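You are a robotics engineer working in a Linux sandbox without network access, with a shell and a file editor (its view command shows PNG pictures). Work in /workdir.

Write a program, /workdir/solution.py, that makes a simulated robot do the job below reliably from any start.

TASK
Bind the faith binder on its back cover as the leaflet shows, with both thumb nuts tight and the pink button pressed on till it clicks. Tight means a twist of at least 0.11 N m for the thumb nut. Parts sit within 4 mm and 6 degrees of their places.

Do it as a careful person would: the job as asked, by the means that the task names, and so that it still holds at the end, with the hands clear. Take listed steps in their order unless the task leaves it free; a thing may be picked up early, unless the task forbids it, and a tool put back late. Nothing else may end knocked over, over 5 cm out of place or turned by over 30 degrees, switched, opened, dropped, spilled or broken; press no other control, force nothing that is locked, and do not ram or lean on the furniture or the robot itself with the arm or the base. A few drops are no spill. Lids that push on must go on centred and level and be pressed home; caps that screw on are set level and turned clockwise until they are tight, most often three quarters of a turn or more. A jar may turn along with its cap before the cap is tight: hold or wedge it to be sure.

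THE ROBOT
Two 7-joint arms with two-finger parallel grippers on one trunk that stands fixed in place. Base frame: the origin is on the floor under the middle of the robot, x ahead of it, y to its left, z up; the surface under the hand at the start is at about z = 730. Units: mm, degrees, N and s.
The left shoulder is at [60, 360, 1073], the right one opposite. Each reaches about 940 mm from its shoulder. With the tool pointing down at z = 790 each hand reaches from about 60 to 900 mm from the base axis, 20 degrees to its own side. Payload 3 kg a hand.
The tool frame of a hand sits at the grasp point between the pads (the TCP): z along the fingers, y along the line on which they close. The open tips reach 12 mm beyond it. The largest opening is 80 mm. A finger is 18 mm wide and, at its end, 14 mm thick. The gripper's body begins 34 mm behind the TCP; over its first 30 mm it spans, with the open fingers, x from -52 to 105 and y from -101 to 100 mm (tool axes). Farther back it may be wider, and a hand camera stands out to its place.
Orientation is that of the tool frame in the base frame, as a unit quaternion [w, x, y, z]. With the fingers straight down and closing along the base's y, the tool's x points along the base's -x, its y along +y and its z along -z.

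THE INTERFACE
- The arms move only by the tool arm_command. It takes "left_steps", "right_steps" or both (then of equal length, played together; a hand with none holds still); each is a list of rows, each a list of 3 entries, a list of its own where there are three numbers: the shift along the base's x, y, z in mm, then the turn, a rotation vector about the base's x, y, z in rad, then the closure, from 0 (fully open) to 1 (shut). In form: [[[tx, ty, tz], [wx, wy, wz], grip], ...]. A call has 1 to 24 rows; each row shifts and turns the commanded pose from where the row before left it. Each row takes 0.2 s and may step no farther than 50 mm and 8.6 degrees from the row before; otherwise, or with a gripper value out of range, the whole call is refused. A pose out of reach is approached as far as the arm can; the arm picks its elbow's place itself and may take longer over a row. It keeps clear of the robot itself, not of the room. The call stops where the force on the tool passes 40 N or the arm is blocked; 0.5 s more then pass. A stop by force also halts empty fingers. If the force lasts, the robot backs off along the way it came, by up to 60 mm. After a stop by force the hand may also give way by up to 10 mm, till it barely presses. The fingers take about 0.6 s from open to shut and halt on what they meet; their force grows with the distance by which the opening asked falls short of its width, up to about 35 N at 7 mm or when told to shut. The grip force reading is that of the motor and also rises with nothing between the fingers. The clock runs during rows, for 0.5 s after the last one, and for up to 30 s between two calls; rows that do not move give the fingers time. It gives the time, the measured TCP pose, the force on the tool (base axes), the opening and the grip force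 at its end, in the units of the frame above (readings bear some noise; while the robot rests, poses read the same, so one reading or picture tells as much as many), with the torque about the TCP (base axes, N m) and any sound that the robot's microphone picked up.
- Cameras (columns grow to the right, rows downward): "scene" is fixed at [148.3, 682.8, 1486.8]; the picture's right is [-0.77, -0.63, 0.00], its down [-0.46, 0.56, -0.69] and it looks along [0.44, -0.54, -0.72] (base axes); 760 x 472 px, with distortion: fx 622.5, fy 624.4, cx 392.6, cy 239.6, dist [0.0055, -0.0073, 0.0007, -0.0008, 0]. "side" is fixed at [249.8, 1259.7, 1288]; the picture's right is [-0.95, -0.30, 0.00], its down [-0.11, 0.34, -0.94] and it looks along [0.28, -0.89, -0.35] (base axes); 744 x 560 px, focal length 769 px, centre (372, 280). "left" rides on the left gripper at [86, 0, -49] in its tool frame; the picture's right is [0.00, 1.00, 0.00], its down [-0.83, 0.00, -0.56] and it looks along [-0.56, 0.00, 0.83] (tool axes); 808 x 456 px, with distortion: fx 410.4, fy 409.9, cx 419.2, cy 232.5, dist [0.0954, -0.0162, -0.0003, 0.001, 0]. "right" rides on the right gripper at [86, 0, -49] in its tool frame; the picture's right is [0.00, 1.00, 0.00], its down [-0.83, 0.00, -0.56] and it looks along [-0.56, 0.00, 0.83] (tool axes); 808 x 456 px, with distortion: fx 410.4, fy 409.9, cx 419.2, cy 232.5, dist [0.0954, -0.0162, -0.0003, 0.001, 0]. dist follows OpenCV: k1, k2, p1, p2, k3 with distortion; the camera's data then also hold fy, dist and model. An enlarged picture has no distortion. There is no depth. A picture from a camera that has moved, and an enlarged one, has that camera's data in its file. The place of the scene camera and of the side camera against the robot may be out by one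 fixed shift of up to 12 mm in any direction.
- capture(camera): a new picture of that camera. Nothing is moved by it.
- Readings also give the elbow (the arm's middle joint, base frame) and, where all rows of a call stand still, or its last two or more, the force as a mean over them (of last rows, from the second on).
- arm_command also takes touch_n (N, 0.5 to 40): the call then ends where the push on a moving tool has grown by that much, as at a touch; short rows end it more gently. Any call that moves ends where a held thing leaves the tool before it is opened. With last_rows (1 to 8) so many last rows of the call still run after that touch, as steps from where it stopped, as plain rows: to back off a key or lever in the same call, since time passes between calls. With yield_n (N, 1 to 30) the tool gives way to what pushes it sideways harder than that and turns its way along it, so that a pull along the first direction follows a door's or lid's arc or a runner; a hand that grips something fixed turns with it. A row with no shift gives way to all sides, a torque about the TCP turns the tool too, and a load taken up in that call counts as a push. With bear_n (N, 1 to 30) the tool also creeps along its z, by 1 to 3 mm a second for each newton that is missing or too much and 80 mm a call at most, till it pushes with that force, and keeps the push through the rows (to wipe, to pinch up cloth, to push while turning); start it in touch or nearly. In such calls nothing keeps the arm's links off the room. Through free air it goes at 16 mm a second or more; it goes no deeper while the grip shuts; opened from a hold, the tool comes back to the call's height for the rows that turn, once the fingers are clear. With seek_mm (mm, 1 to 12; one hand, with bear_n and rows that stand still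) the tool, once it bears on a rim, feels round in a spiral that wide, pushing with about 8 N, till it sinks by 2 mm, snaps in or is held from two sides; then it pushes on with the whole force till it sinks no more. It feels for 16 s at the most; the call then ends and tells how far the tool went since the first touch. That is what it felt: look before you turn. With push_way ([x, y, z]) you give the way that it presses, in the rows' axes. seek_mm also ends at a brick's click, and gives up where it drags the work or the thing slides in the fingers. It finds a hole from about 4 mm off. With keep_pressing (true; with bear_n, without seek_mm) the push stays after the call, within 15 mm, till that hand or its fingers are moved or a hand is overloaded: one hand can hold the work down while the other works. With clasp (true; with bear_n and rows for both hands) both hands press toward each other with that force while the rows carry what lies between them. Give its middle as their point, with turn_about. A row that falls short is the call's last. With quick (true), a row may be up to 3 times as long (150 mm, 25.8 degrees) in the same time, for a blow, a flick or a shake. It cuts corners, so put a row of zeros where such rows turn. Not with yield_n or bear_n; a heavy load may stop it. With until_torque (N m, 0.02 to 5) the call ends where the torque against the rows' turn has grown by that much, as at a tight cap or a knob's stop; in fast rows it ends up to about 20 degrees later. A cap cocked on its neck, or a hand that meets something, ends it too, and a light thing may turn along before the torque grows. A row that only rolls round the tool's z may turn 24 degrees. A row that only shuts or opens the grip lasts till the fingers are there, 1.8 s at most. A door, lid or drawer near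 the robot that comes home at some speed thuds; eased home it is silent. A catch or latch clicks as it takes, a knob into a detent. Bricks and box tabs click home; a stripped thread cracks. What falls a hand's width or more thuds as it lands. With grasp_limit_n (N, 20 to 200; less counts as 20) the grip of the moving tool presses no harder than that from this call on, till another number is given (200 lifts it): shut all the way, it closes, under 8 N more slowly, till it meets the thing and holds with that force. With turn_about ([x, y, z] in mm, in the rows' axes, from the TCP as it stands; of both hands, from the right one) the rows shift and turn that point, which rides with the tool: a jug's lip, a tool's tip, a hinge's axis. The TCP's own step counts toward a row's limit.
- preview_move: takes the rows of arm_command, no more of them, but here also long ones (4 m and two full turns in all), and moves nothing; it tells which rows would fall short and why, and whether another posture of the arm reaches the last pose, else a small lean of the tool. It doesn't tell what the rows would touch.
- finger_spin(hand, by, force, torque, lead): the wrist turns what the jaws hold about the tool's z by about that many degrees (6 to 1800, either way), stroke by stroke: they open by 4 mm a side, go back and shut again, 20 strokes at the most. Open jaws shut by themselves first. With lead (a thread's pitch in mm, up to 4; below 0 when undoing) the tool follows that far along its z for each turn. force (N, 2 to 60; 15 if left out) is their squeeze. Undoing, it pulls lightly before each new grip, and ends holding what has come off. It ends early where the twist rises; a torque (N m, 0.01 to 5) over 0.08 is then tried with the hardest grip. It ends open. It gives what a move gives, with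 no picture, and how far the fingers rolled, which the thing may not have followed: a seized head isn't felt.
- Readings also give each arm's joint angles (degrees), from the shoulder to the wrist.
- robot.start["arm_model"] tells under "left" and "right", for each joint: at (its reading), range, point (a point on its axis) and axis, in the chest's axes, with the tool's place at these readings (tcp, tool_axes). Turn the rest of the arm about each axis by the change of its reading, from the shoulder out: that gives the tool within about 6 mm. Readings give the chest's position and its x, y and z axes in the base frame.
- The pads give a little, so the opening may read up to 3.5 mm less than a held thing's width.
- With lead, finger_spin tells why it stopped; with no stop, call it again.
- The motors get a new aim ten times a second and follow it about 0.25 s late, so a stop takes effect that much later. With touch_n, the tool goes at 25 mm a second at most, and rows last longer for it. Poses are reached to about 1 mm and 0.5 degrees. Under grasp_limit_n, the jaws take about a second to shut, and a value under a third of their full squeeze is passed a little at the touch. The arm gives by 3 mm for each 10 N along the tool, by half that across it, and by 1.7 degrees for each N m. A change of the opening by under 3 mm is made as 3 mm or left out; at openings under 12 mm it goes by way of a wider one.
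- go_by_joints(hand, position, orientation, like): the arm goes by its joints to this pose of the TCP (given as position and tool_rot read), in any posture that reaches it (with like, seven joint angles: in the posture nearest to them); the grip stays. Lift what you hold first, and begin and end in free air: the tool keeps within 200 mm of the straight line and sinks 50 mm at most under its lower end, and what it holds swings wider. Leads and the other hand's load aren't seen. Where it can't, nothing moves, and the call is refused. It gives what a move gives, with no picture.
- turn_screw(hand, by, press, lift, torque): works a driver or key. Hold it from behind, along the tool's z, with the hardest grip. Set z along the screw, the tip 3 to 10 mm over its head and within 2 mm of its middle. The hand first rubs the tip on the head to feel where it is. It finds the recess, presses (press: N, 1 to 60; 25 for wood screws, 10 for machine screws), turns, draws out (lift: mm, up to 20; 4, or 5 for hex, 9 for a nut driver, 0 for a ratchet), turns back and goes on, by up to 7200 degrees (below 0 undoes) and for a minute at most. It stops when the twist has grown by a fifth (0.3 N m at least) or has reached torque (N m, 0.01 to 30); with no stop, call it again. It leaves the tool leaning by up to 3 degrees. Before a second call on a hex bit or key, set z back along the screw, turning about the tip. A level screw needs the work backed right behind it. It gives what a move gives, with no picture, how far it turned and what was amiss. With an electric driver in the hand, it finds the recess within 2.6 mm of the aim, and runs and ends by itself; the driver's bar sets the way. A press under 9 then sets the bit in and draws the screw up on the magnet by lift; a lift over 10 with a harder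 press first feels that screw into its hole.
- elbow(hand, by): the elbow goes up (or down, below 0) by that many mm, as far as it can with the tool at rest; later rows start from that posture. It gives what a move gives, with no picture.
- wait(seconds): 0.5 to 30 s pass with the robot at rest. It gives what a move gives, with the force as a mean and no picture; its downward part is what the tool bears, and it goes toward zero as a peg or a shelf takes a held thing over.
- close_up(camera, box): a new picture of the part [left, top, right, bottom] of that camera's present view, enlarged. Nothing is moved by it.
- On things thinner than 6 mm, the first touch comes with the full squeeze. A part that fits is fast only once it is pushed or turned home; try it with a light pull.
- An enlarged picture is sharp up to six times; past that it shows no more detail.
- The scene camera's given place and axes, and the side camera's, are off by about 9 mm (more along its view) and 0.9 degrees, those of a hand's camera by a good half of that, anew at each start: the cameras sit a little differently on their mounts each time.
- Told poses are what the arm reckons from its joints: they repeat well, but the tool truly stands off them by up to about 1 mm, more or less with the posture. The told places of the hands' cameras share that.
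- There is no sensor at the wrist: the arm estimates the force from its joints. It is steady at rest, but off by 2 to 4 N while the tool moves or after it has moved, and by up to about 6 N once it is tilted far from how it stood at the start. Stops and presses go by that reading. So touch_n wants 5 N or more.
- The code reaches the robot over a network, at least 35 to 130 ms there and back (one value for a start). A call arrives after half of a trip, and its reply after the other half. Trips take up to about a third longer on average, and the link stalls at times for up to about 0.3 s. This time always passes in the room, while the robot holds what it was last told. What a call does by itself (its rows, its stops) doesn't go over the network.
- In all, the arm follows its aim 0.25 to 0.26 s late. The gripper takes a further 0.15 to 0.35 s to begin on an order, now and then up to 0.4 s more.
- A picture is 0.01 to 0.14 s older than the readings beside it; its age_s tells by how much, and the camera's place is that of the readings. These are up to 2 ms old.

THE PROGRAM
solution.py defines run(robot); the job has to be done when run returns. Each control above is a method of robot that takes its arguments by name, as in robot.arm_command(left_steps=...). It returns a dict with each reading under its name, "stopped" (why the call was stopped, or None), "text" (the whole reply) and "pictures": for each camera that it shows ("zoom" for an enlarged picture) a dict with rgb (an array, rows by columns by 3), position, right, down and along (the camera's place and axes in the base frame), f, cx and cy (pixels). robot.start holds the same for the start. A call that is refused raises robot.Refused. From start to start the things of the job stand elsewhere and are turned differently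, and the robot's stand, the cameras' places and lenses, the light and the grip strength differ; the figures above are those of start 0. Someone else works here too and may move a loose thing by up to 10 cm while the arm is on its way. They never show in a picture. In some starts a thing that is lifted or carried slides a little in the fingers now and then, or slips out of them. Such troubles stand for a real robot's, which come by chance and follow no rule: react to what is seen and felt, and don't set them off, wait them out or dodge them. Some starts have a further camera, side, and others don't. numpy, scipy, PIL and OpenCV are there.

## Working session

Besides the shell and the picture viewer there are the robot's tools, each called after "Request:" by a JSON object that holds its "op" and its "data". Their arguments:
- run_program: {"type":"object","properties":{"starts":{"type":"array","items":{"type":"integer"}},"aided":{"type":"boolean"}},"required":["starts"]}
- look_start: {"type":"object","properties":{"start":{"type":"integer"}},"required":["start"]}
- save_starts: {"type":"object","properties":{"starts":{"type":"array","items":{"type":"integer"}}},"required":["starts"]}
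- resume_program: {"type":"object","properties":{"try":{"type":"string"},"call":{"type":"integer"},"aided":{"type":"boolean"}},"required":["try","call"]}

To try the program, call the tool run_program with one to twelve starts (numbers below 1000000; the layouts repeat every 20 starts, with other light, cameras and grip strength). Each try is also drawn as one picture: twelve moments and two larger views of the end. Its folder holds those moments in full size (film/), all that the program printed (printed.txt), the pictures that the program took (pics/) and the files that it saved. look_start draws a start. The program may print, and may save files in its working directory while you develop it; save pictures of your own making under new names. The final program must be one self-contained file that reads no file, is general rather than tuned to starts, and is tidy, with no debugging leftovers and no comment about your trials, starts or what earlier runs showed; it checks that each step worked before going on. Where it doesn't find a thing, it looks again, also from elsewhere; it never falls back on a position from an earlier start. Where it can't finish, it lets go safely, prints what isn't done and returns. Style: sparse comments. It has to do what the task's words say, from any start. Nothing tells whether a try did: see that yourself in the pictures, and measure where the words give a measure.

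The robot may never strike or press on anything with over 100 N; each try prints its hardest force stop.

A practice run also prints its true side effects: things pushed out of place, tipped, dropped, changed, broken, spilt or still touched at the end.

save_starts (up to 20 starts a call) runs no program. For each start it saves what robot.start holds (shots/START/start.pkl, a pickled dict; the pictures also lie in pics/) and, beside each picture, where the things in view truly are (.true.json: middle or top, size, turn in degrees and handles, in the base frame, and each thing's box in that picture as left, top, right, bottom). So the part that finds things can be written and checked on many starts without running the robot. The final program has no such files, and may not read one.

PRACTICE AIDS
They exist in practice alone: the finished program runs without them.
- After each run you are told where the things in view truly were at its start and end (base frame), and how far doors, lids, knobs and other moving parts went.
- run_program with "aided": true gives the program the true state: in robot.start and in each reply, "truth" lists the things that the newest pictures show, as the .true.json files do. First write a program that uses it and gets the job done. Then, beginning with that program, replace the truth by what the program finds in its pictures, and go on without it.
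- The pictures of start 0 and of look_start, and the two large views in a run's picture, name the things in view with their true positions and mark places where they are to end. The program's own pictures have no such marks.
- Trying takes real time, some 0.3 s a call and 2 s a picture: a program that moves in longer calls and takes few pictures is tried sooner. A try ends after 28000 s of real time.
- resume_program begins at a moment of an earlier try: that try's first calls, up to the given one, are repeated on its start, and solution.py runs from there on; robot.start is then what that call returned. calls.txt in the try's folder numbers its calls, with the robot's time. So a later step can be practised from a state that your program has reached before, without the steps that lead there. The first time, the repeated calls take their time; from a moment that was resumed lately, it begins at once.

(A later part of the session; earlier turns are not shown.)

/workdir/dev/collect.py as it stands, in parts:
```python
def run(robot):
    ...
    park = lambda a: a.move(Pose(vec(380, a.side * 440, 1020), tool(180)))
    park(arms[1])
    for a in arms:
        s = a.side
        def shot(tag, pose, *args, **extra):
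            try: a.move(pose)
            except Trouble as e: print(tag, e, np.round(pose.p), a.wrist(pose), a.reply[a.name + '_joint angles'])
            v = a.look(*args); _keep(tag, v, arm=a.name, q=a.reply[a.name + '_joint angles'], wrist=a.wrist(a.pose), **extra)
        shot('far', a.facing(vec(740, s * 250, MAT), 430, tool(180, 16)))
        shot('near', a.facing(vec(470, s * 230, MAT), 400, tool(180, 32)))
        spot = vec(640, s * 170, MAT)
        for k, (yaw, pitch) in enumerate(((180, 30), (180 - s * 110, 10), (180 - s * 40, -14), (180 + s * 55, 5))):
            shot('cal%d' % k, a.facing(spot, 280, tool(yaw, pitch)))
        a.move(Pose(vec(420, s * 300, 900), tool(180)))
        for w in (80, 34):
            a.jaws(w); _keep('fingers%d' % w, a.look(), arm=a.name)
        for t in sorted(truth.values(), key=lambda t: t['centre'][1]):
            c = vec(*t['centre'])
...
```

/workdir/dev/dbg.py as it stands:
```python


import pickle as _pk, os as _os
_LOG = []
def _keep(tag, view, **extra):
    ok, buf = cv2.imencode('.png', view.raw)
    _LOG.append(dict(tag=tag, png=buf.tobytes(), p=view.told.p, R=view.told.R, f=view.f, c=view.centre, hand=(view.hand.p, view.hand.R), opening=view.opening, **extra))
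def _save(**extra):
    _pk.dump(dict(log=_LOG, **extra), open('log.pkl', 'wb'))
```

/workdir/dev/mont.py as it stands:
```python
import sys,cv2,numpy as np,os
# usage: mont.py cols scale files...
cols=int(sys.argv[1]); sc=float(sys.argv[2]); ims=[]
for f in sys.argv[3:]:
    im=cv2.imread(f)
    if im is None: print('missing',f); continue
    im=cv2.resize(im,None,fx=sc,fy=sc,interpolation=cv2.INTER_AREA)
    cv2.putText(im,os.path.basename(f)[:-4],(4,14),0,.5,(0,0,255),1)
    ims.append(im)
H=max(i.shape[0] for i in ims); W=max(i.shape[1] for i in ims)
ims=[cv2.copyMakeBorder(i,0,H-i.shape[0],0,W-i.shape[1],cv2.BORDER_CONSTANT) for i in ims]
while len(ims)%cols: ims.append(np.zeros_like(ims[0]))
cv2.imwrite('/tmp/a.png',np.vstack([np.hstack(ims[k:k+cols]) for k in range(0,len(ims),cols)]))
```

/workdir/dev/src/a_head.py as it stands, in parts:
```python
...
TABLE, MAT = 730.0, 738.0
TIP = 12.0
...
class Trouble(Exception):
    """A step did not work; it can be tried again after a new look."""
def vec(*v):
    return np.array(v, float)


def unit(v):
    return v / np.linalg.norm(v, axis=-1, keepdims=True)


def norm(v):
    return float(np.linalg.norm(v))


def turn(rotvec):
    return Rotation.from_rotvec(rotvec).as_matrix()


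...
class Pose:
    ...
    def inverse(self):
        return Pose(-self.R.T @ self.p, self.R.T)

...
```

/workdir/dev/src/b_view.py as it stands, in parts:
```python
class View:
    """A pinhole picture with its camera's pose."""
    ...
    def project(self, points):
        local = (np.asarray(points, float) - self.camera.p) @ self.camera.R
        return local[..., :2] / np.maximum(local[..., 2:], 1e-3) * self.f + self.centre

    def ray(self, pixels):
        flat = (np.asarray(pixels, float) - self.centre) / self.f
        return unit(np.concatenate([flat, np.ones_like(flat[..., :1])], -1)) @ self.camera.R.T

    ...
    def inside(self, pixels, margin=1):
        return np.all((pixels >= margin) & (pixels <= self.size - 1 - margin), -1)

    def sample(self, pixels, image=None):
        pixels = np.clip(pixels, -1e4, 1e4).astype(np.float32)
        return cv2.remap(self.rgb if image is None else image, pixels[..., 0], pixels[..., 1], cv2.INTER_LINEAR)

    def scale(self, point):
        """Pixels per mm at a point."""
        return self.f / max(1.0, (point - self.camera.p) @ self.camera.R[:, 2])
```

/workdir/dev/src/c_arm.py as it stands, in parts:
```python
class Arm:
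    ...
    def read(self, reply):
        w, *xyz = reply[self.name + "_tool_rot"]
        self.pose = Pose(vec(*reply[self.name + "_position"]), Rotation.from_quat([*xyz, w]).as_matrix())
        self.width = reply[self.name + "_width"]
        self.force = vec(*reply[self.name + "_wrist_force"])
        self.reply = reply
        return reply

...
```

Request:
{"op": "run_program", "data": {"starts": [2,12], "aided": true}}

```text
start 2: the program crashed; ended at 3 s after 1 calls; force stops 0; side effects: none; picture: runs/006_start2/film.png
truly, at the start (base frame, mm): green album page middle [791.0, -288.0, 744.0], turned 35.0 degrees; wooden spacer middle [547.0, -14.0, 743.0], turned -107.0 degrees; wooden spacer middle [519.0, -113.0, 743.0], turned -104.0 degrees; yellow album page middle [727.0, 250.0, 744.0], turned -90.0 degrees; wooden spacer middle [396.0, 56.0, 735.0], turned 25.0 degrees; wooden spacer middle [459.0, 178.0, 735.0], turned -58.0 degrees; rainbow album page middle [741.0, 435.0, 744.0], turned -30.0 degrees; wooden spacer middle [396.0, -91.0, 735.0], turned -104.0 degrees; wooden spacer middle [511.0, -169.0, 743.0], turned -172.0 degrees; striped album page middle [727.0, -86.0, 744.0], turned -90.0 degrees; wooden spacer middle [564.0, -285.0, 743.0], turned -164.0 degrees; wooden spacer middle [524.0, 79.0, 743.0], turned 45.0 degrees; front cover middle [552.0, 412.0, 745.0], turned 16.0 degrees; thumb nut middle [467.0, 74.0, 736.0], turned -142.0 degrees; thumb nut middle [484.0, 249.0, 740.0], turned 89.0 degrees; pink cover button middle [512.0, 25.0, 743.0], turned -177.0 degrees
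truly, at the end (base frame, mm): green album page middle [791.0, -288.0, 744.0], turned 35.0 degrees; wooden spacer middle [547.0, -14.0, 743.0], turned -107.0 degrees; wooden spacer middle [519.0, -113.0, 743.0], turned -104.0 degrees; yellow album page middle [727.0, 250.0, 744.0], turned -90.0 degrees; wooden spacer middle [396.0, 56.0, 735.0], turned 25.0 degrees; wooden spacer middle [459.0, 178.0, 735.0], turned -58.0 degrees; rainbow album page middle [741.0, 435.0, 744.0], turned -30.0 degrees; wooden spacer middle [396.0, -91.0, 735.0], turned -104.0 degrees; wooden spacer middle [511.0, -169.0, 743.0], turned -172.0 degrees; striped album page middle [727.0, -86.0, 744.0], turned -90.0 degrees; wooden spacer middle [564.0, -285.0, 743.0], turned -164.0 degrees; wooden spacer middle [524.0, 79.0, 743.0], turned 45.0 degrees; front cover middle [552.0, 412.0, 745.0], turned 16.0 degrees; thumb nut middle [467.0, 74.0, 736.0], turned -142.0 degrees; thumb nut middle [484.0, 249.0, 740.0], turned 89.0 degrees; pink cover button middle [512.0, 25.0, 743.0], turned -177.0 degrees
Traceback (most recent call last):
  File "solution.py", line 241, in run
    park(arms[1])
    ~~~~^^^^^^^^^
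  File "solution.py", line 240, in <lambda>
    park = lambda a: a.move(Pose(vec(380, a.side * 440, 1020), tool(180)))
                     ~~~~~~^^^^^^^^^^^^^^^^^^^^^^^^^^^^^^^^^^^^^^^^^^^^^^^
  File "solution.py", line 190, in move
    raise Trouble(f"the {self.name} arm did not get there ({reply['stopped']})")
<run_path>.Trouble: the right arm did not get there (stopped in row 11 (right hand): the arm was blocked; the commanded pose is now the measured one)

start 12: the program ran to its end; ended at 97 s after 77 calls; force stops 0; side effects: none; picture: runs/006_start12/film.png
truly, at the start (base frame, mm): green album page middle [804.0, -356.0, 744.0], turned -152.0 degrees; wooden spacer middle [526.0, -161.0, 743.0], turned -2.0 degrees; wooden spacer middle [468.0, 7.0, 735.0], turned 175.0 degrees; yellow album page middle [727.0, 150.0, 744.0], turned -90.0 degrees; wooden spacer middle [581.0, -429.0, 735.0], turned 139.0 degrees; wooden spacer middle [502.0, 68.0, 743.0], turned -7.0 degrees; rainbow album page middle [820.0, 328.0, 744.0], turned -104.0 degrees; wooden spacer middle [381.0, -102.0, 735.0], turned -155.0 degrees; wooden spacer middle [489.0, -384.0, 739.0], turned -62.0 degrees; striped album page middle [727.0, -186.0, 744.0], turned -90.0 degrees; wooden spacer middle [380.0, -305.0, 735.0], turned 172.0 degrees; wooden spacer middle [505.0, -346.0, 743.0], turned -57.0 degrees; front cover middle [473.0, 267.0, 743.0], turned 105.0 degrees; thumb nut middle [516.0, 5.0, 744.0], turned -150.0 degrees; thumb nut middle [609.0, 391.0, 740.0], turned -2.0 degrees; pink cover button middle [551.0, -239.0, 743.0], turned -32.0 degrees
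truly, at the end (base frame, mm): green album page middle [804.0, -356.0, 744.0], turned -152.0 degrees; wooden spacer middle [526.0, -161.0, 743.0], turned -2.0 degrees; wooden spacer middle [468.0, 7.0, 735.0], turned 175.0 degrees; yellow album page middle [727.0, 150.0, 744.0], turned -90.0 degrees; wooden spacer middle [581.0, -429.0, 735.0], turned 139.0 degrees; wooden spacer middle [502.0, 68.0, 743.0], turned -7.0 degrees; rainbow album page middle [820.0, 328.0, 744.0], turned -104.0 degrees; wooden spacer middle [381.0, -102.0, 735.0], turned -155.0 degrees; wooden spacer middle [489.0, -384.0, 739.0], turned -62.0 degrees; striped album page middle [727.0, -186.0, 744.0], turned -90.0 degrees; wooden spacer middle [380.0, -305.0, 735.0], turned 172.0 degrees; wooden spacer middle [505.0, -346.0, 743.0], turned -57.0 degrees; front cover middle [473.0, 267.0, 743.0], turned 105.0 degrees; thumb nut middle [516.0, 5.0, 744.0], turned -150.0 degrees; thumb nut middle [609.0, 391.0, 740.0], turned -2.0 degrees; pink cover button middle [551.0, -239.0, 743.0], turned -32.0 degrees
```

```bash
cd /workdir; ls runs
```

```text
002_start0
003_start0
004_start0
005_start0
006_start12
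006_start2
```

```bash
cd /workdir; python3 dev/mont.py 2 1 runs/006_start2/film/11*.png shots/2/pics/000_side.png shots/1/pics/000_scene.png shots/17/pics/000_right.png; cat runs/006_start12/printed.txt
```

```text
(no output)
```

View /tmp/a.png

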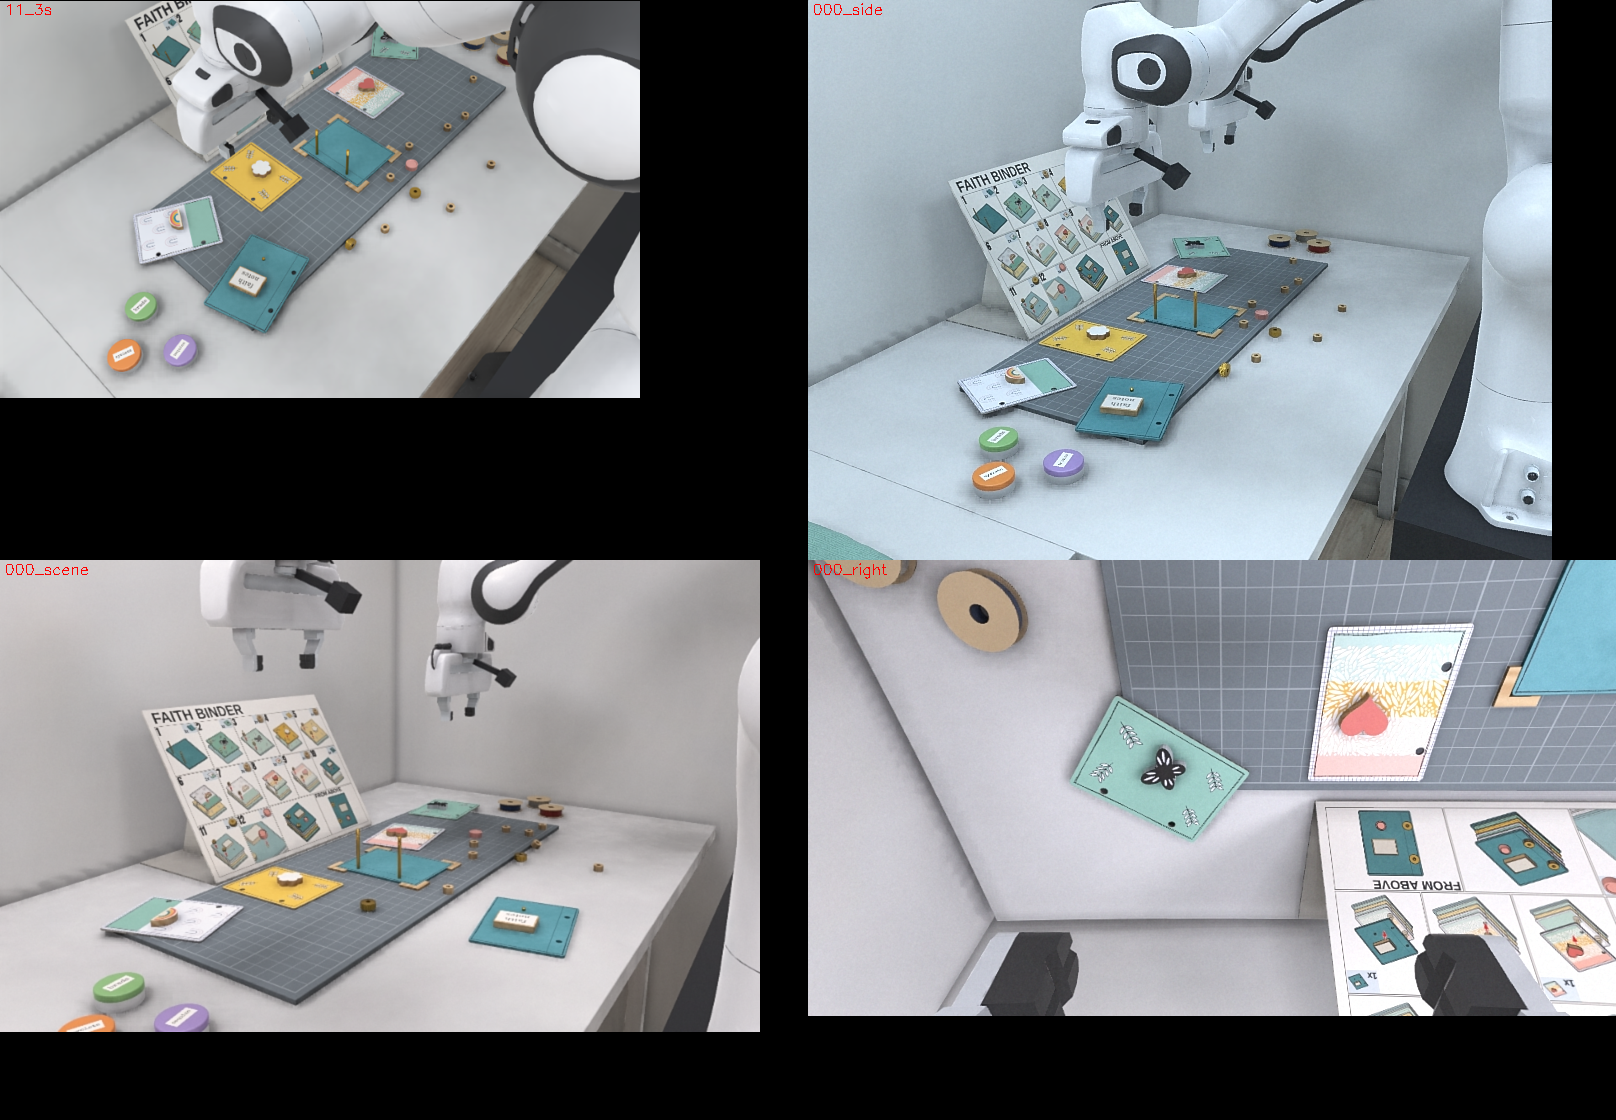

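```bash
cd /workdir; cat > dev/src/d_calib.py <<'EOF'


class Plan:
    """A level plane, as a raster with rows along x and columns along y."""

    def __init__(self, low, high, step, z=MAT):
        self.low, self.step, self.z = np.array(low, float), step, z
        self.shape = tuple(np.ceil((np.array(high) - self.low) / step).astype(int))

    def point(self, cells):
        flat = self.low + np.asarray(cells, float) * self.step
        return np.concatenate([flat, np.full_like(flat[..., :1], self.z)], -1)

    def cell(self, points):
        return (np.asarray(points, float)[..., :2] - self.low) / self.step

    def points(self):
        return self.point(np.moveaxis(np.indices(self.shape), 0, -1))

    def draw(self, view):
        """The picture laid on the plane, and where it is valid."""
        points = self.points()
        pixels = view.project(points)
        blur = 0.4 * view.scale(points.mean((0, 1))) * self.step
        image = cv2.GaussianBlur(view.rgb, (0, 0), blur) if blur > 0.6 else view.rgb
        return view.sample(pixels, image), view.inside(pixels) & ~behind_fingers(view, points)


def behind_fingers(view, points, margin=4.0):
    """Which points the view's own fingers may hide."""
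    eye = view.hand.inverse()(view.camera.p)
    way = view.hand.inverse()(points) - eye
    way[..., 1] += 1e-6
    hidden = np.zeros(way.shape[:-1], bool)
    for side in (-1, 1):
        near, far = side * (view.opening / 2 - margin), side * (view.opening / 2 + 26 + margin)
        corners = vec(-10 - margin, min(near, far), -60), vec(10 + margin, max(near, far), TIP + margin)
        a, b = [(corner - eye) / way for corner in corners]
        enter, leave = np.minimum(a, b).max(-1), np.maximum(a, b).min(-1)
        hidden |= (enter < leave) & (enter < 1)
    return hidden


def calibrate(views, middle):
    """The correction of a hand camera's mounting that makes its pictures of the mat agree."""
    plan = Plan(middle[:2] - 230, middle[:2] + 230, 0.7)
    sift, matcher = cv2.SIFT_create(1500), cv2.BFMatcher(crossCheck=True)
    found = []
    for view in views:
        image, valid = plan.draw(view)
        grey = np.clip(image.mean(-1) * 150 / np.median(image[valid]), 0, 255).astype(np.uint8)
        marks, codes = sift.detectAndCompute(grey, ndimage.binary_erosion(valid, iterations=10).astype(np.uint8))
        found.append((plan.point([m.pt[::-1] for m in marks]), codes))
    pairs = []
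    for i, j in zip(*np.triu_indices(len(views), 1)):
        matches = matcher.match(found[i][1], found[j][1])
        a, b = found[i][0][[m.queryIdx for m in matches]], found[j][0][[m.trainIdx for m in matches]]
        close = np.linalg.norm(a - b, axis=1) < 40
        if close.sum() < 15:
            continue
        agree = cv2.findHomography(a[close, :2], b[close, :2], cv2.RANSAC, 1.5)[1].ravel() > 0
        if agree.sum() >= 15:
            pairs.append([(view.told, view.ray(spots[close][agree]  if False else view.project(spots[close][agree])) @ view.camera.R)
                          for view, spots in ((views[i], a), (views[j], b))])
    if len(pairs) < len(views):
        raise Trouble("too few marks were seen to check the camera")

    def misses(x):
        fix = Pose(x[:3], turn(x[3:] / 100))
        out = [x[:3] / 10, x[3:] / 2]
        for pair in pairs:
            (p, u), (q, v) = [((told @ fix).p, rays @ (told @ fix).R.T) for told, rays in pair]
            across = np.cross(u, v)
            weight = 4 / np.sqrt(len(u))
            height = p[2] + u[:, 2] * np.sum(np.cross(q - p, v) * across, 1) / np.sum(across ** 2, 1)
            out += [weight * (unit(across) @ (q - p)) / 0.4, weight * (height - MAT - 3) / 2.5]
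        return np.concatenate(out)

    x = optimize.least_squares(misses, np.zeros(6)).x
    x = optimize.least_squares(misses, x, loss="soft_l1", f_scale=0.5).x
    return Pose(x[:3], turn(x[3:] / 100))
EOF
sed -i 's/view.ray(spots\[close\]\[agree\]  if False else view.project/view.ray(view.project/' dev/src/d_calib.py
cat > dev/off.py <<'EOF'
# offline helpers
import glob,pickle,sys,types,numpy as np,cv2
src=''.join(open(f).read() for f in sorted(glob.glob('/workdir/dev/src/*.py')))
open('/tmp/sol_off.py','w').write(src); sys.path.insert(0,'/tmp')
from sol_off import *
import sol_off as S
I=Pose(np.zeros(3),np.eye(3))
def mkview(e,fix=None,gain=None):
    rgb=cv2.imdecode(np.frombuffer(e['png'],np.uint8),1)
    if fix is None: fix=Pose(*e['fix']) if 'fix' in e else I
    if gain is None: gain=e.get('gain',np.ones(3))
    v=View(dict(rgb=rgb,position=e['p'],right=e['R'][:,0],down=e['R'][:,1],along=e['R'][:,2],f=e['f'],cx=e['c'][0],cy=e['c'][1]),fix,gain)
    v.hand=Pose(*e['hand']); v.opening=e['opening']; v.e=e
    return v
def load(run): return pickle.load(open(f'/workdir/runs/{run}/log.pkl','rb'))
def wr(path,im): cv2.imwrite(path,np.clip(im,0,255).astype(np.uint8)[...,::-1])
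def grid(ims,cols):
    H=max(i.shape[0] for i in ims); W=max(i.shape[1] for i in ims)
    ims=[cv2.copyMakeBorder(np.clip(i,0,255).astype(np.uint8),0,H-i.shape[0],0,W-i.shape[1],cv2.BORDER_CONSTANT) for i in ims]
    while len(ims)%cols: ims.append(np.zeros_like(ims[0]))
    return np.vstack([np.hstack(ims[k:k+cols]) for k in range(0,len(ims),cols)])
EOF
cat > /tmp/t.py <<'EOF'
import sys; sys.path.insert(0,'/workdir/dev')
from off import *
import time
D=load('006_start12'); ims=[]
for arm,s in (('left',1),('right',-1)):
    E=[e for e in D['log'] if e['arm']==arm]
    for e in E[:6]: print(e['tag'],e['q'],np.round(e['wrist']))
    t=time.time()
    fix=calibrate([mkview(e) for e in E[:6]],vec(660,s*170,0))
    print(arm,fix.p,Rotation.from_matrix(fix.R).as_rotvec(degrees=True),time.time()-t)
    fix=calibrate([mkview(e,fix) for e in E[:6]],vec(660,s*170,0))
    print(arm,fix.p,Rotation.from_matrix(fix.R).as_rotvec(degrees=True))
    plan=Plan((100,-800),(1200,800),2,TABLE)
    for e in E[:2]:
        im,ok=plan.draw(mkview(e,fix)); im=np.ascontiguousarray((im*(.4+.6*ok[...,None]))[::-1,::-1])
        for x in range(100,1200,100): cv2.putText(im,str(x),(0,int((1200-x)/2)),0,.35,(255,0,0)); cv2.line(im,(0,int((1200-x)/2)),(800,int((1200-x)/2)),(255,0,0))
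        for y in range(-700,800,100): cv2.putText(im,str(y),(int((800-y)/2),10),0,.35,(255,0,0)); cv2.line(im,(int((800-y)/2),0),(int((800-y)/2),550),(255,0,0))
        ims.append(im)
wr('/tmp/a.png',grid(ims,2))
EOF
python3 /tmp/t.py
```

```text
far [7.9, 23.9, 1.9, 82.7, 1.7, 89.2, 9.3] [636.  10.]
near [9.4, 5.4, 4.1, 112.6, 6.5, 93.1, 12.1] [528.  16.]
cal0 [11.9, 44.0, 4.5, 71.6, 4.7, 93.7, 15.0] [665.  16.]
cal1 [0.9, 21.3, 16.5, 112.8, -21.4, 48.0, -79.1] [525. -91.]
cal2 [-3.6, 6.9, 17.0, 144.1, 14.2, 17.5, -40.0] [377. -32.]
cal3 [18.2, 19.2, 4.3, 115.2, 4.7, 47.1, 74.0] [518.  76.]
left [ 1.53780891  4.40410968 -6.38445677] [-0.1827863   0.52154895  0.54495798] 2.1008291244506836
left [ 1.52136392  4.59022709 -6.82754515] [-0.18272552  0.52122945  0.54588064]
far [9.9, 23.8, -0.7, 82.9, 2.8, 89.1, 8.8] [636.  10.]
near [11.7, 5.4, 1.6, 112.7, 6.7, 93.1, 12.1] [528.  16.]
cal0 [13.2, 43.8, 2.5, 71.8, 6.0, 93.7, 14.3] [665.  16.]
cal1 [2.9, 21.2, 14.3, 112.7, -20.6, 47.8, -79.6] [525. -91.]
cal2 [-1.5, 7.1, 15.0, 144.1, 15.3, 17.2, -40.9] [377. -32.]
cal3 [20.1, 19.0, 2.3, 115.6, 5.2, 46.5, 73.5] [515.  76.]
right [-2.30281866 -2.44021427 10.78766591] [0.0349328  0.1926852  0.26365142] 1.9208343029022217
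right [-2.22801466 -2.49691315 10.81072504] [0.02898185 0.17619624 0.27300727]
```

View /tmp/a.png

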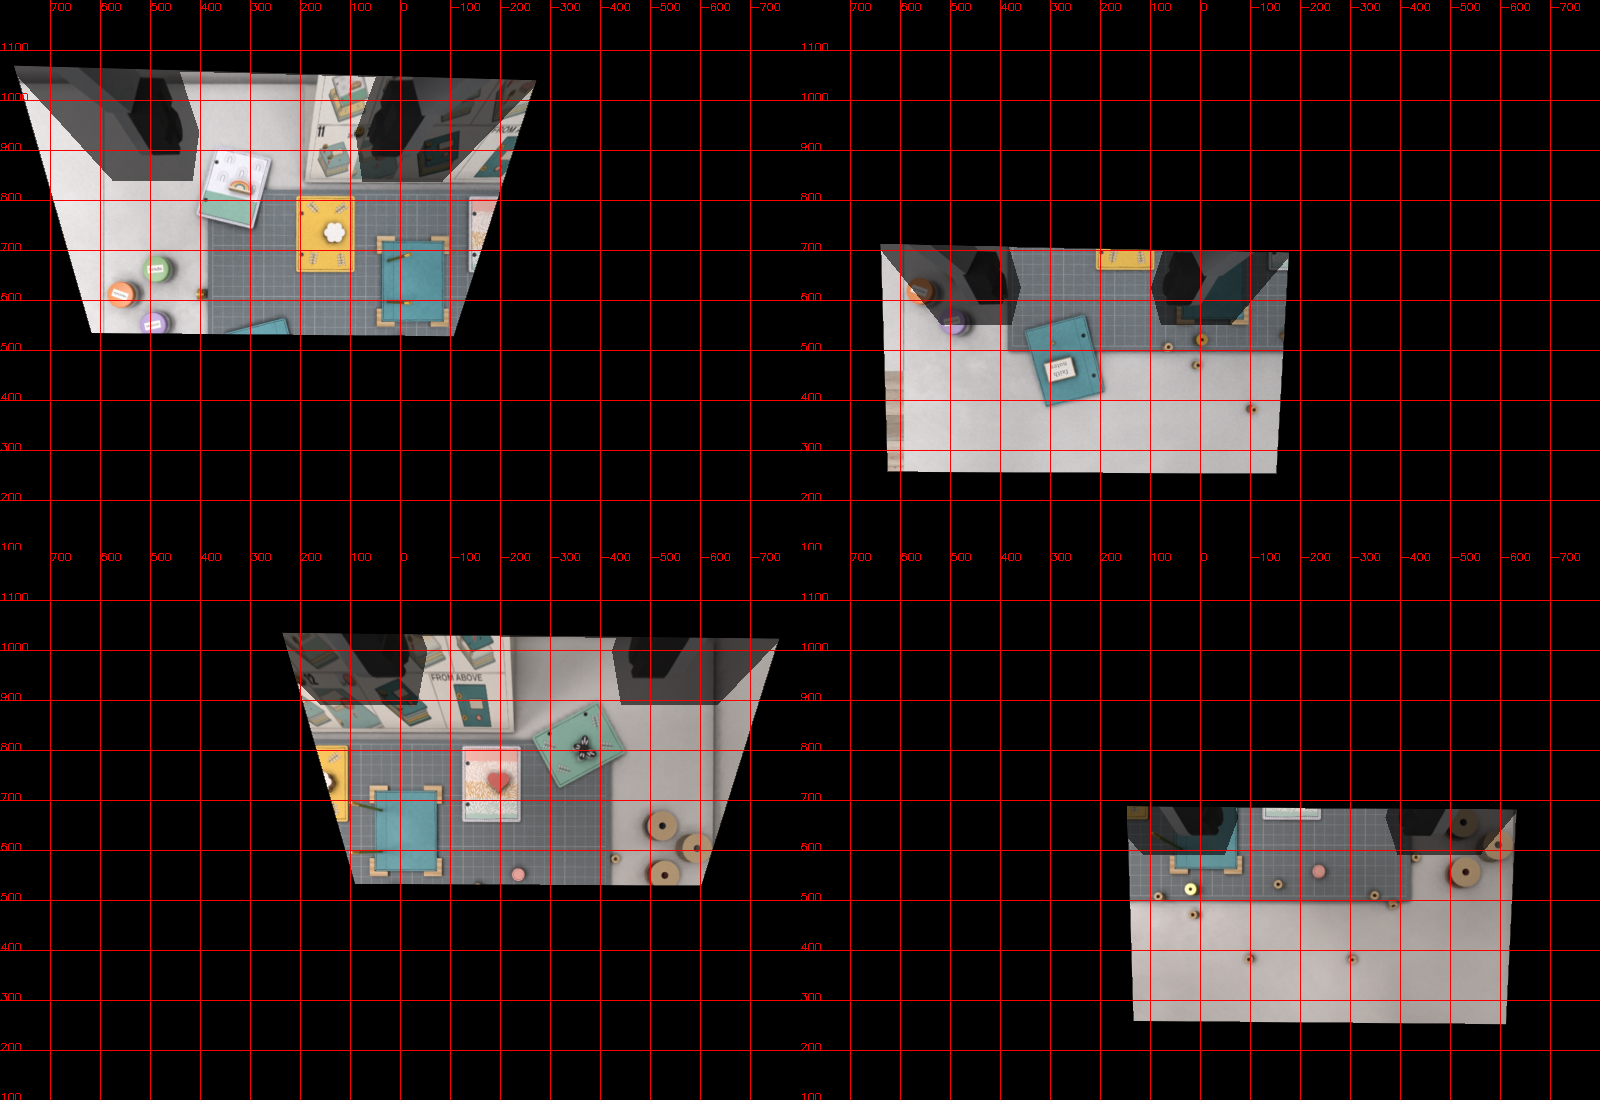

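```bash
cd /workdir
sed -i 's/vec(380, a.side \* 440, 1020)/vec(380, 440 if a.side > 0 else -330, 1020)/; s/vec(740, s \* 250, MAT), 430, tool(180, 16)/vec(770, s * 250, MAT), 450, tool(180, 10)/; s/vec(470, s \* 230, MAT), 400/vec(480, s * 230, MAT), 410/' dev/collect.py
cat dev/src/a_head.py dev/src/b_view.py dev/src/c_arm.py dev/dbg.py dev/collect.py > solution.py
```

```text
(no output)
```

Request:
{"op": "run_program", "data": {"starts": [2,6,9,13,17,18,19,1], "aided": true}}

```text
start 2: the program crashed; ended at 3 s after 1 calls; force stops 0; side effects: none; picture: runs/007_start2/film.png
truly, at the start (base frame, mm): green album page middle [791.0, -288.0, 744.0], turned 35.0 degrees; wooden spacer middle [547.0, -14.0, 743.0], turned -107.0 degrees; wooden spacer middle [519.0, -113.0, 743.0], turned -104.0 degrees; yellow album page middle [727.0, 250.0, 744.0], turned -90.0 degrees; wooden spacer middle [396.0, 56.0, 735.0], turned 25.0 degrees; wooden spacer middle [459.0, 178.0, 735.0], turned -58.0 degrees; rainbow album page middle [741.0, 435.0, 744.0], turned -30.0 degrees; wooden spacer middle [396.0, -91.0, 735.0], turned -104.0 degrees; wooden spacer middle [511.0, -169.0, 743.0], turned -172.0 degrees; striped album page middle [727.0, -86.0, 744.0], turned -90.0 degrees; wooden spacer middle [564.0, -285.0, 743.0], turned -164.0 degrees; wooden spacer middle [524.0, 79.0, 743.0], turned 45.0 degrees; front cover middle [552.0, 412.0, 745.0], turned 16.0 degrees; thumb nut middle [467.0, 74.0, 736.0], turned -142.0 degrees; thumb nut middle [484.0, 249.0, 740.0], turned 89.0 degrees; pink cover button middle [512.0, 25.0, 743.0], turned -177.0 degrees
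truly, at the end (base frame, mm): green album page middle [791.0, -288.0, 744.0], turned 35.0 degrees; wooden spacer middle [547.0, -14.0, 743.0], turned -107.0 degrees; wooden spacer middle [519.0, -113.0, 743.0], turned -104.0 degrees; yellow album page middle [727.0, 250.0, 744.0], turned -90.0 degrees; wooden spacer middle [396.0, 56.0, 735.0], turned 25.0 degrees; wooden spacer middle [459.0, 178.0, 735.0], turned -58.0 degrees; rainbow album page middle [741.0, 435.0, 744.0], turned -30.0 degrees; wooden spacer middle [396.0, -91.0, 735.0], turned -104.0 degrees; wooden spacer middle [511.0, -169.0, 743.0], turned -172.0 degrees; striped album page middle [727.0, -86.0, 744.0], turned -90.0 degrees; wooden spacer middle [564.0, -285.0, 743.0], turned -164.0 degrees; wooden spacer middle [524.0, 79.0, 743.0], turned 45.0 degrees; front cover middle [552.0, 412.0, 745.0], turned 16.0 degrees; thumb nut middle [467.0, 74.0, 736.0], turned -142.0 degrees; thumb nut middle [484.0, 249.0, 740.0], turned 89.0 degrees; pink cover button middle [512.0, 25.0, 743.0], turned -177.0 degrees
Traceback (most recent call last):
  File "solution.py", line 241, in run
    park(arms[1])
    ~~~~^^^^^^^^^
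  File "solution.py", line 240, in <lambda>
    park = lambda a: a.move(Pose(vec(380, 440 if a.side > 0 else -330, 1020), tool(180)))
                     ~~~~~~^^^^^^^^^^^^^^^^^^^^^^^^^^^^^^^^^^^^^^^^^^^^^^^^^^^^^^^^^^^^^^
  File "solution.py", line 190, in move
    raise Trouble(f"the {self.name} arm did not get there ({reply['stopped']})")
<run_path>.Trouble: the right arm did not get there (stopped in row 10 (right hand): the arm was blocked (forearm on something outside); the commanded pose is now the measured one)

start 6: the program ran to its end; ended at 113 s after 87 calls; force stops 0; side effects: none; picture: runs/007_start6/film.png
truly, at the start (base frame, mm): green album page middle [827.0, -236.0, 744.0], turned -90.0 degrees; wooden spacer middle [514.0, 22.0, 735.0], turned 98.0 degrees; wooden spacer middle [690.0, -5.0, 743.0], turned -143.0 degrees; yellow album page middle [827.0, 250.0, 744.0], turned -90.0 degrees; wooden spacer middle [576.0, -33.0, 737.0], turned 41.0 degrees; wooden spacer middle [584.0, -324.0, 735.0], turned 84.0 degrees; rainbow album page middle [916.0, 418.0, 744.0], turned -114.0 degrees; wooden spacer middle [628.0, -22.0, 743.0], turned -58.0 degrees; wooden spacer middle [468.0, -179.0, 735.0], turned 12.0 degrees; striped album page middle [794.0, -83.0, 744.0], turned 0.0 degrees; wooden spacer middle [440.0, -75.0, 735.0], turned 57.0 degrees; wooden spacer middle [537.0, 80.0, 735.0], turned 9.0 degrees; front cover middle [662.0, 408.0, 745.0], turned -6.0 degrees; thumb nut middle [619.0, 228.0, 744.0], turned -166.0 degrees; thumb nut middle [683.0, 256.0, 744.0], turned 75.0 degrees; pink cover button middle [610.0, -92.0, 743.0], turned -53.0 degrees
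truly, at the end (base frame, mm): green album page middle [827.0, -236.0, 744.0], turned -90.0 degrees; wooden spacer middle [514.0, 22.0, 735.0], turned 98.0 degrees; wooden spacer middle [690.0, -5.0, 743.0], turned -143.0 degrees; yellow album page middle [827.0, 250.0, 744.0], turned -90.0 degrees; wooden spacer middle [576.0, -33.0, 737.0], turned 41.0 degrees; wooden spacer middle [584.0, -324.0, 735.0], turned 84.0 degrees; rainbow album page middle [916.0, 418.0, 744.0], turned -114.0 degrees; wooden spacer middle [628.0, -22.0, 743.0], turned -58.0 degrees; wooden spacer middle [468.0, -179.0, 735.0], turned 12.0 degrees; striped album page middle [794.0, -83.0, 744.0], turned 0.0 degrees; wooden spacer middle [440.0, -75.0, 735.0], turned 57.0 degrees; wooden spacer middle [537.0, 80.0, 735.0], turned 9.0 degrees; front cover middle [662.0, 408.0, 745.0], turned -6.0 degrees; thumb nut middle [619.0, 228.0, 744.0], turned -166.0 degrees; thumb nut middle [683.0, 256.0, 744.0], turned 75.0 degrees; pink cover button middle [610.0, -92.0, 743.0], turned -53.0 degrees

start 9: the program ran to its end; ended at 91 s after 72 calls; force stops 0; side effects: none; picture: runs/007_start9/film.png
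truly, at the start (base frame, mm): green album page middle [777.0, -311.0, 744.0], turned -170.0 degrees; wooden spacer middle [482.0, 10.0, 735.0], turned -119.0 degrees; wooden spacer middle [483.0, -216.0, 735.0], turned -159.0 degrees; yellow album page middle [727.0, 200.0, 744.0], turned -90.0 degrees; wooden spacer middle [506.0, -25.0, 743.0], turned 86.0 degrees; wooden spacer middle [414.0, -48.0, 735.0], turned 163.0 degrees; rainbow album page middle [693.0, 368.0, 744.0], turned -59.0 degrees; wooden spacer middle [481.0, -361.0, 735.0], turned -170.0 degrees; wooden spacer middle [576.0, -77.0, 743.0], turned 52.0 degrees; striped album page middle [727.0, -136.0, 744.0], turned -90.0 degrees; wooden spacer middle [534.0, -280.0, 743.0], turned 104.0 degrees; wooden spacer middle [536.0, -380.0, 735.0], turned 107.0 degrees; front cover middle [519.0, 299.0, 745.0], turned 2.0 degrees; thumb nut middle [426.0, 13.0, 736.0], turned 126.0 degrees; thumb nut middle [524.0, 39.0, 744.0], turned 44.0 degrees; pink cover button middle [597.0, -354.0, 743.0], turned -73.0 degrees
truly, at the end (base frame, mm): green album page middle [777.0, -311.0, 744.0], turned -170.0 degrees; wooden spacer middle [482.0, 10.0, 735.0], turned -119.0 degrees; wooden spacer middle [483.0, -216.0, 735.0], turned -159.0 degrees; yellow album page middle [727.0, 200.0, 744.0], turned -90.0 degrees; wooden spacer middle [506.0, -25.0, 743.0], turned 86.0 degrees; wooden spacer middle [414.0, -48.0, 735.0], turned 163.0 degrees; rainbow album page middle [693.0, 368.0, 744.0], turned -59.0 degrees; wooden spacer middle [481.0, -361.0, 735.0], turned -170.0 degrees; wooden spacer middle [576.0, -77.0, 743.0], turned 52.0 degrees; striped album page middle [727.0, -136.0, 744.0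], turned -90.0 degrees; wooden spacer middle [534.0, -280.0, 743.0], turned 104.0 degrees; wooden spacer middle [536.0, -380.0, 735.0], turned 107.0 degrees; front cover middle [519.0, 299.0, 745.0], turned 2.0 degrees; thumb nut middle [426.0, 13.0, 736.0], turned 126.0 degrees; thumb nut middle [524.0, 39.0, 744.0], turned 44.0 degrees; pink cover button middle [597.0, -354.0, 743.0], turned -73.0 degrees

start 13: the program ran to its end; ended at 98 s after 77 calls; force stops 0; side effects: none; picture: runs/007_start13/film.png
truly, at the start (base frame, mm): green album page middle [728.0, -360.0, 744.0], turned -139.0 degrees; wooden spacer middle [507.0, -275.0, 743.0], turned 135.0 degrees; wooden spacer middle [519.0, -18.0, 743.0], turned -89.0 degrees; yellow album page middle [710.0, 152.0, 744.0], turned -180.0 degrees; wooden spacer middle [530.0, -313.0, 743.0], turned 14.0 degrees; wooden spacer middle [394.0, -271.0, 735.0], turned 158.0 degrees; rainbow album page middle [727.0, 300.0, 744.0], turned -90.0 degrees; wooden spacer middle [542.0, -194.0, 743.0], turned -125.0 degrees; wooden spacer middle [487.0, -422.0, 738.0], turned 101.0 degrees; striped album page middle [727.0, -186.0, 744.0], turned -90.0 degrees; wooden spacer middle [459.0, 20.0, 735.0], turned -100.0 degrees; wooden spacer middle [523.0, -394.0, 743.0], turned 21.0 degrees; front cover middle [503.0, 292.0, 745.0], turned 53.0 degrees; thumb nut middle [486.0, -62.0, 738.0], turned 81.0 degrees; thumb nut middle [555.0, -150.0, 744.0], turned -151.0 degrees; pink cover button middle [409.0, -88.0, 735.0], turned 40.0 degrees
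truly, at the end (base frame, mm): green album page middle [728.0, -360.0, 744.0], turned -139.0 degrees; wooden spacer middle [507.0, -275.0, 743.0], turned 135.0 degrees; wooden spacer middle [519.0, -18.0, 743.0], turned -89.0 degrees; yellow album page middle [710.0, 152.0, 744.0], turned -180.0 degrees; wooden spacer middle [530.0, -313.0, 743.0], turned 14.0 degrees; wooden spacer middle [394.0, -271.0, 735.0], turned 158.0 degrees; rainbow album page middle [727.0, 300.0, 744.0], turned -90.0 degrees; wooden spacer middle [542.0, -194.0, 743.0], turned -125.0 degrees; wooden spacer middle [487.0, -422.0, 738.0], turned 101.0 degrees; striped album page middle [727.0, -186.0, 744.0], turned -90.0 degrees; wooden spacer middle [459.0, 20.0, 735.0], turned -100.0 degrees; wooden spacer middle [523.0, -394.0, 743.0], turned 21.0 degrees; front cover middle [503.0, 292.0, 745.0], turned 53.0 degrees; thumb nut middle [486.0, -62.0, 738.0], turned 81.0 degrees; thumb nut middle [555.0, -150.0, 744.0], turned -151.0 degrees; pink cover button middle [409.0, -88.0, 735.0], turned 40.0 degrees

start 17: the program crashed; ended at 104 s after 82 calls; force stops 0; side effects: none; picture: runs/007_start17/film.png
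truly, at the start (base frame, mm): green album page middle [798.0, -294.0, 744.0], turned 147.0 degrees; wooden spacer middle [489.0, -60.0, 737.0], turned -89.0 degrees; wooden spacer middle [481.0, 191.0, 735.0], turned 170.0 degrees; yellow album page middle [727.0, 250.0, 744.0], turned -90.0 degrees; wooden spacer middle [540.0, -31.0, 743.0], turned 107.0 degrees; wooden spacer middle [487.0, -121.0, 738.0], turned 58.0 degrees; rainbow album page middle [816.0, 419.0, 744.0], turned -124.0 degrees; wooden spacer middle [432.0, 73.0, 735.0], turned -48.0 degrees; wooden spacer middle [481.0, 39.0, 735.0], turned 112.0 degrees; striped album page middle [727.0, -86.0, 744.0], turned -90.0 degrees; wooden spacer middle [521.0, 34.0, 743.0], turned -64.0 degrees; wooden spacer middle [362.0, 46.0, 735.0], turned 151.0 degrees; front cover middle [500.0, 431.0, 745.0], turned 166.0 degrees; thumb nut middle [505.0, 140.0, 744.0], turned -125.0 degrees; thumb nut middle [482.0, 283.0, 736.0], turned -32.0 degrees; pink cover button middle [481.0, -317.0, 735.0], turned -19.0 degrees
truly, at the end (base frame, mm): green album page middle [798.0, -294.0, 744.0], turned 147.0 degrees; wooden spacer middle [489.0, -60.0, 737.0], turned -89.0 degrees; wooden spacer middle [481.0, 191.0, 735.0], turned 170.0 degrees; yellow album page middle [727.0, 250.0, 744.0], turned -90.0 degrees; wooden spacer middle [540.0, -31.0, 743.0], turned 107.0 degrees; wooden spacer middle [487.0, -121.0, 738.0], turned 58.0 degrees; rainbow album page middle [816.0, 419.0, 744.0], turned -124.0 degrees; wooden spacer middle [432.0, 73.0, 735.0], turned -48.0 degrees; wooden spacer middle [481.0, 39.0, 735.0], turned 112.0 degrees; striped album page middle [727.0, -86.0, 744.0], turned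 -90.0 degrees; wooden spacer middle [521.0, 34.0, 743.0], turned -64.0 degrees; wooden spacer middle [362.0, 46.0, 735.0], turned 151.0 degrees; front cover middle [500.0, 431.0, 745.0], turned 166.0 degrees; thumb nut middle [505.0, 140.0, 744.0], turned -125.0 degrees; thumb nut middle [482.0, 283.0, 736.0], turned -32.0 degrees; pink cover button middle [481.0, -317.0, 735.0], turned -19.0 degrees
Traceback (most recent call last):
  File "solution.py", line 270, in run
    park(a)
    ~~~~^^^
  File "solution.py", line 240, in <lambda>
    park = lambda a: a.move(Pose(vec(380, 440 if a.side > 0 else -330, 1020), tool(180)))
                     ~~~~~~^^^^^^^^^^^^^^^^^^^^^^^^^^^^^^^^^^^^^^^^^^^^^^^^^^^^^^^^^^^^^^
  File "solution.py", line 190, in move
    raise Trouble(f"the {self.name} arm did not get there ({reply['stopped']})")
<run_path>.Trouble: the right arm did not get there (stopped in row 10 (right hand): the arm was blocked; the commanded pose is now the measured one)

start 18: the program ran to its end; ended at 101 s after 82 calls; force stops 0; side effects: none; picture: runs/007_start18/film.png
truly, at the start (base frame, mm): green album page middle [835.0, -401.0, 744.0], turned -22.0 degrees; wooden spacer middle [477.0, -24.0, 735.0], turned 122.0 degrees; wooden spacer middle [655.0, -429.0, 738.0], turned 30.0 degrees; yellow album page middle [777.0, 150.0, 744.0], turned -90.0 degrees; wooden spacer middle [534.0, -48.0, 735.0], turned 140.0 degrees; wooden spacer middle [649.0, -250.0, 743.0], turned 15.0 degrees; rainbow album page middle [720.0, 311.0, 744.0], turned -160.0 degrees; wooden spacer middle [498.0, -135.0, 735.0], turned -154.0 degrees; wooden spacer middle [627.0, -329.0, 743.0], turned -60.0 degrees; striped album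 page middle [765.0, -204.0, 744.0], turned -163.0 degrees; wooden spacer middle [532.0, -364.0, 737.0], turned -103.0 degrees; wooden spacer middle [511.0, -308.0, 735.0], turned 20.0 degrees; front cover middle [455.0, 214.0, 737.0], turned -19.0 degrees; thumb nut middle [537.0, -114.0, 739.0], turned 112.0 degrees; thumb nut middle [643.0, 70.0, 744.0], turned -38.0 degrees; pink cover button middle [615.0, -144.0, 743.0], turned -80.0 degrees
truly, at the end (base frame, mm): green album page middle [835.0, -401.0, 744.0], turned -22.0 degrees; wooden spacer middle [477.0, -24.0, 735.0], turned 122.0 degrees; wooden spacer middle [655.0, -429.0, 738.0], turned 30.0 degrees; yellow album page middle [777.0, 150.0, 744.0], turned -90.0 degrees; wooden spacer middle [534.0, -48.0, 735.0], turned 140.0 degrees; wooden spacer middle [649.0, -250.0, 743.0], turned 15.0 degrees; rainbow album page middle [720.0, 311.0, 744.0], turned -160.0 degrees; wooden spacer middle [498.0, -135.0, 735.0], turned -154.0 degrees; wooden spacer middle [627.0, -329.0, 743.0], turned -60.0 degrees; striped album page middle [765.0, -204.0, 744.0], turned -163.0 degrees; wooden spacer middle [532.0, -364.0, 737.0], turned -103.0 degrees; wooden spacer middle [511.0, -308.0, 735.0], turned 20.0 degrees; front cover middle [455.0, 214.0, 737.0], turned -19.0 degrees; thumb nut middle [537.0, -114.0, 739.0], turned 112.0 degrees; thumb nut middle [643.0, 70.0, 744.0], turned -38.0 degrees; pink cover button middle [615.0, -144.0, 743.0], turned -80.0 degrees

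start 19: the program ran to its end; ended at 111 s after 87 calls; force stops 0; side effects: none; picture: runs/007_start19/film.png
truly, at the start (base frame, mm): green album page middle [820.0, -377.0, 744.0], turned 2.0 degrees; wooden spacer middle [606.0, -414.0, 743.0], turned -102.0 degrees; wooden spacer middle [632.0, -239.0, 743.0], turned -161.0 degrees; yellow album page middle [777.0, 150.0, 744.0], turned -90.0 degrees; wooden spacer middle [530.0, -145.0, 737.0], turned -92.0 degrees; wooden spacer middle [594.0, -163.0, 743.0], turned -67.0 degrees; rainbow album page middle [750.0, 355.0, 744.0], turned -78.0 degrees; wooden spacer middle [508.0, 65.0, 735.0], turned -51.0 degrees; wooden spacer middle [408.0, -205.0, 735.0], turned 66.0 degrees; striped album page middle [777.0, -186.0, 744.0], turned -90.0 degrees; wooden spacer middle [644.0, -157.0, 743.0], turned 85.0 degrees; wooden spacer middle [494.0, -66.0, 735.0], turned 71.0 degrees; front cover middle [473.0, 307.0, 741.0], turned -13.0 degrees; thumb nut middle [555.0, 143.0, 744.0], turned 0.0 degrees; thumb nut middle [559.0, 89.0, 744.0], turned -155.0 degrees; pink cover button middle [538.0, -94.0, 740.0], turned 32.0 degrees
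truly, at the end (base frame, mm): green album page middle [820.0, -377.0, 744.0], turned 2.0 degrees; wooden spacer middle [606.0, -414.0, 743.0], turned -102.0 degrees; wooden spacer middle [632.0, -239.0, 743.0], turned -161.0 degrees; yellow album page middle [777.0, 150.0, 744.0], turned -90.0 degrees; wooden spacer middle [530.0, -145.0, 737.0], turned -92.0 degrees; wooden spacer middle [594.0, -163.0, 743.0], turned -67.0 degrees; rainbow album page middle [750.0, 355.0, 744.0], turned -78.0 degrees; wooden spacer middle [508.0, 65.0, 735.0], turned -51.0 degrees; wooden spacer middle [408.0, -205.0, 735.0], turned 66.0 degrees; striped album page middle [777.0, -186.0, 744.0], turned -90.0 degrees; wooden spacer middle [644.0, -157.0, 743.0], turned 85.0 degrees; wooden spacer middle [494.0, -66.0, 735.0], turned 71.0 degrees; front cover middle [473.0, 307.0, 741.0], turned -13.0 degrees; thumb nut middle [555.0, 143.0, 744.0], turned 0.0 degrees; thumb nut middle [559.0, 89.0, 744.0], turned -155.0 degrees; pink cover button middle [538.0, -94.0, 740.0], turned 32.0 degrees

start 1: the program ran to its end; ended at 115 s after 92 calls; force stops 0; side effects: none; picture: runs/007_start1/film.png
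truly, at the start (base frame, mm): green album page middle [753.0, -352.0, 744.0], turned 6.0 degrees; wooden spacer middle [577.0, -145.0, 743.0], turned -22.0 degrees; wooden spacer middle [355.0, -164.0, 735.0], turned 73.0 degrees; yellow album page middle [727.0, 200.0, 744.0], turned -90.0 degrees; wooden spacer middle [507.0, 80.0, 743.0], turned 96.0 degrees; wooden spacer middle [486.0, -220.0, 738.0], turned -61.0 degrees; rainbow album page middle [768.0, 367.0, 744.0], turned 108.0 degrees; wooden spacer middle [520.0, -268.0, 743.0], turned -20.0 degrees; wooden spacer middle [568.0, -268.0, 743.0], turned -140.0 degrees; striped album page middle [714.0, -126.0, 744.0], turned 10.0 degrees; wooden spacer middle [515.0, -326.0, 743.0], turned -95.0 degrees; wooden spacer middle [549.0, -85.0, 743.0], turned -53.0 degrees; front cover middle [371.0, 108.0, 737.0], turned 12.0 degrees; thumb nut middle [569.0, 198.0, 744.0], turned 37.0 degrees; thumb nut middle [483.0, -139.0, 736.0], turned 8.0 degrees; pink cover button middle [603.0, -204.0, 743.0], turned -47.0 degrees
truly, at the end (base frame, mm): green album page middle [753.0, -352.0, 744.0], turned 6.0 degrees; wooden spacer middle [577.0, -145.0, 743.0], turned -22.0 degrees; wooden spacer middle [355.0, -164.0, 735.0], turned 73.0 degrees; yellow album page middle [727.0, 200.0, 744.0], turned -90.0 degrees; wooden spacer middle [507.0, 80.0, 743.0], turned 96.0 degrees; wooden spacer middle [486.0, -220.0, 738.0], turned -61.0 degrees; rainbow album page middle [768.0, 367.0, 744.0], turned 108.0 degrees; wooden spacer middle [520.0, -268.0, 743.0], turned -20.0 degrees; wooden spacer middle [568.0, -268.0, 743.0], turned -140.0 degrees; striped album page middle [714.0, -126.0, 744.0], turned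 10.0 degrees; wooden spacer middle [597.0, -289.0, 743.0], turned -78.0 degrees; wooden spacer middle [549.0, -85.0, 743.0], turned -53.0 degrees; front cover middle [371.0, 108.0, 737.0], turned 12.0 degrees; thumb nut middle [569.0, 198.0, 744.0], turned 37.0 degrees; thumb nut middle [483.0, -139.0, 736.0], turned 8.0 degrees; pink cover button middle [603.0, -204.0, 743.0], turned -47.0 degrees
```

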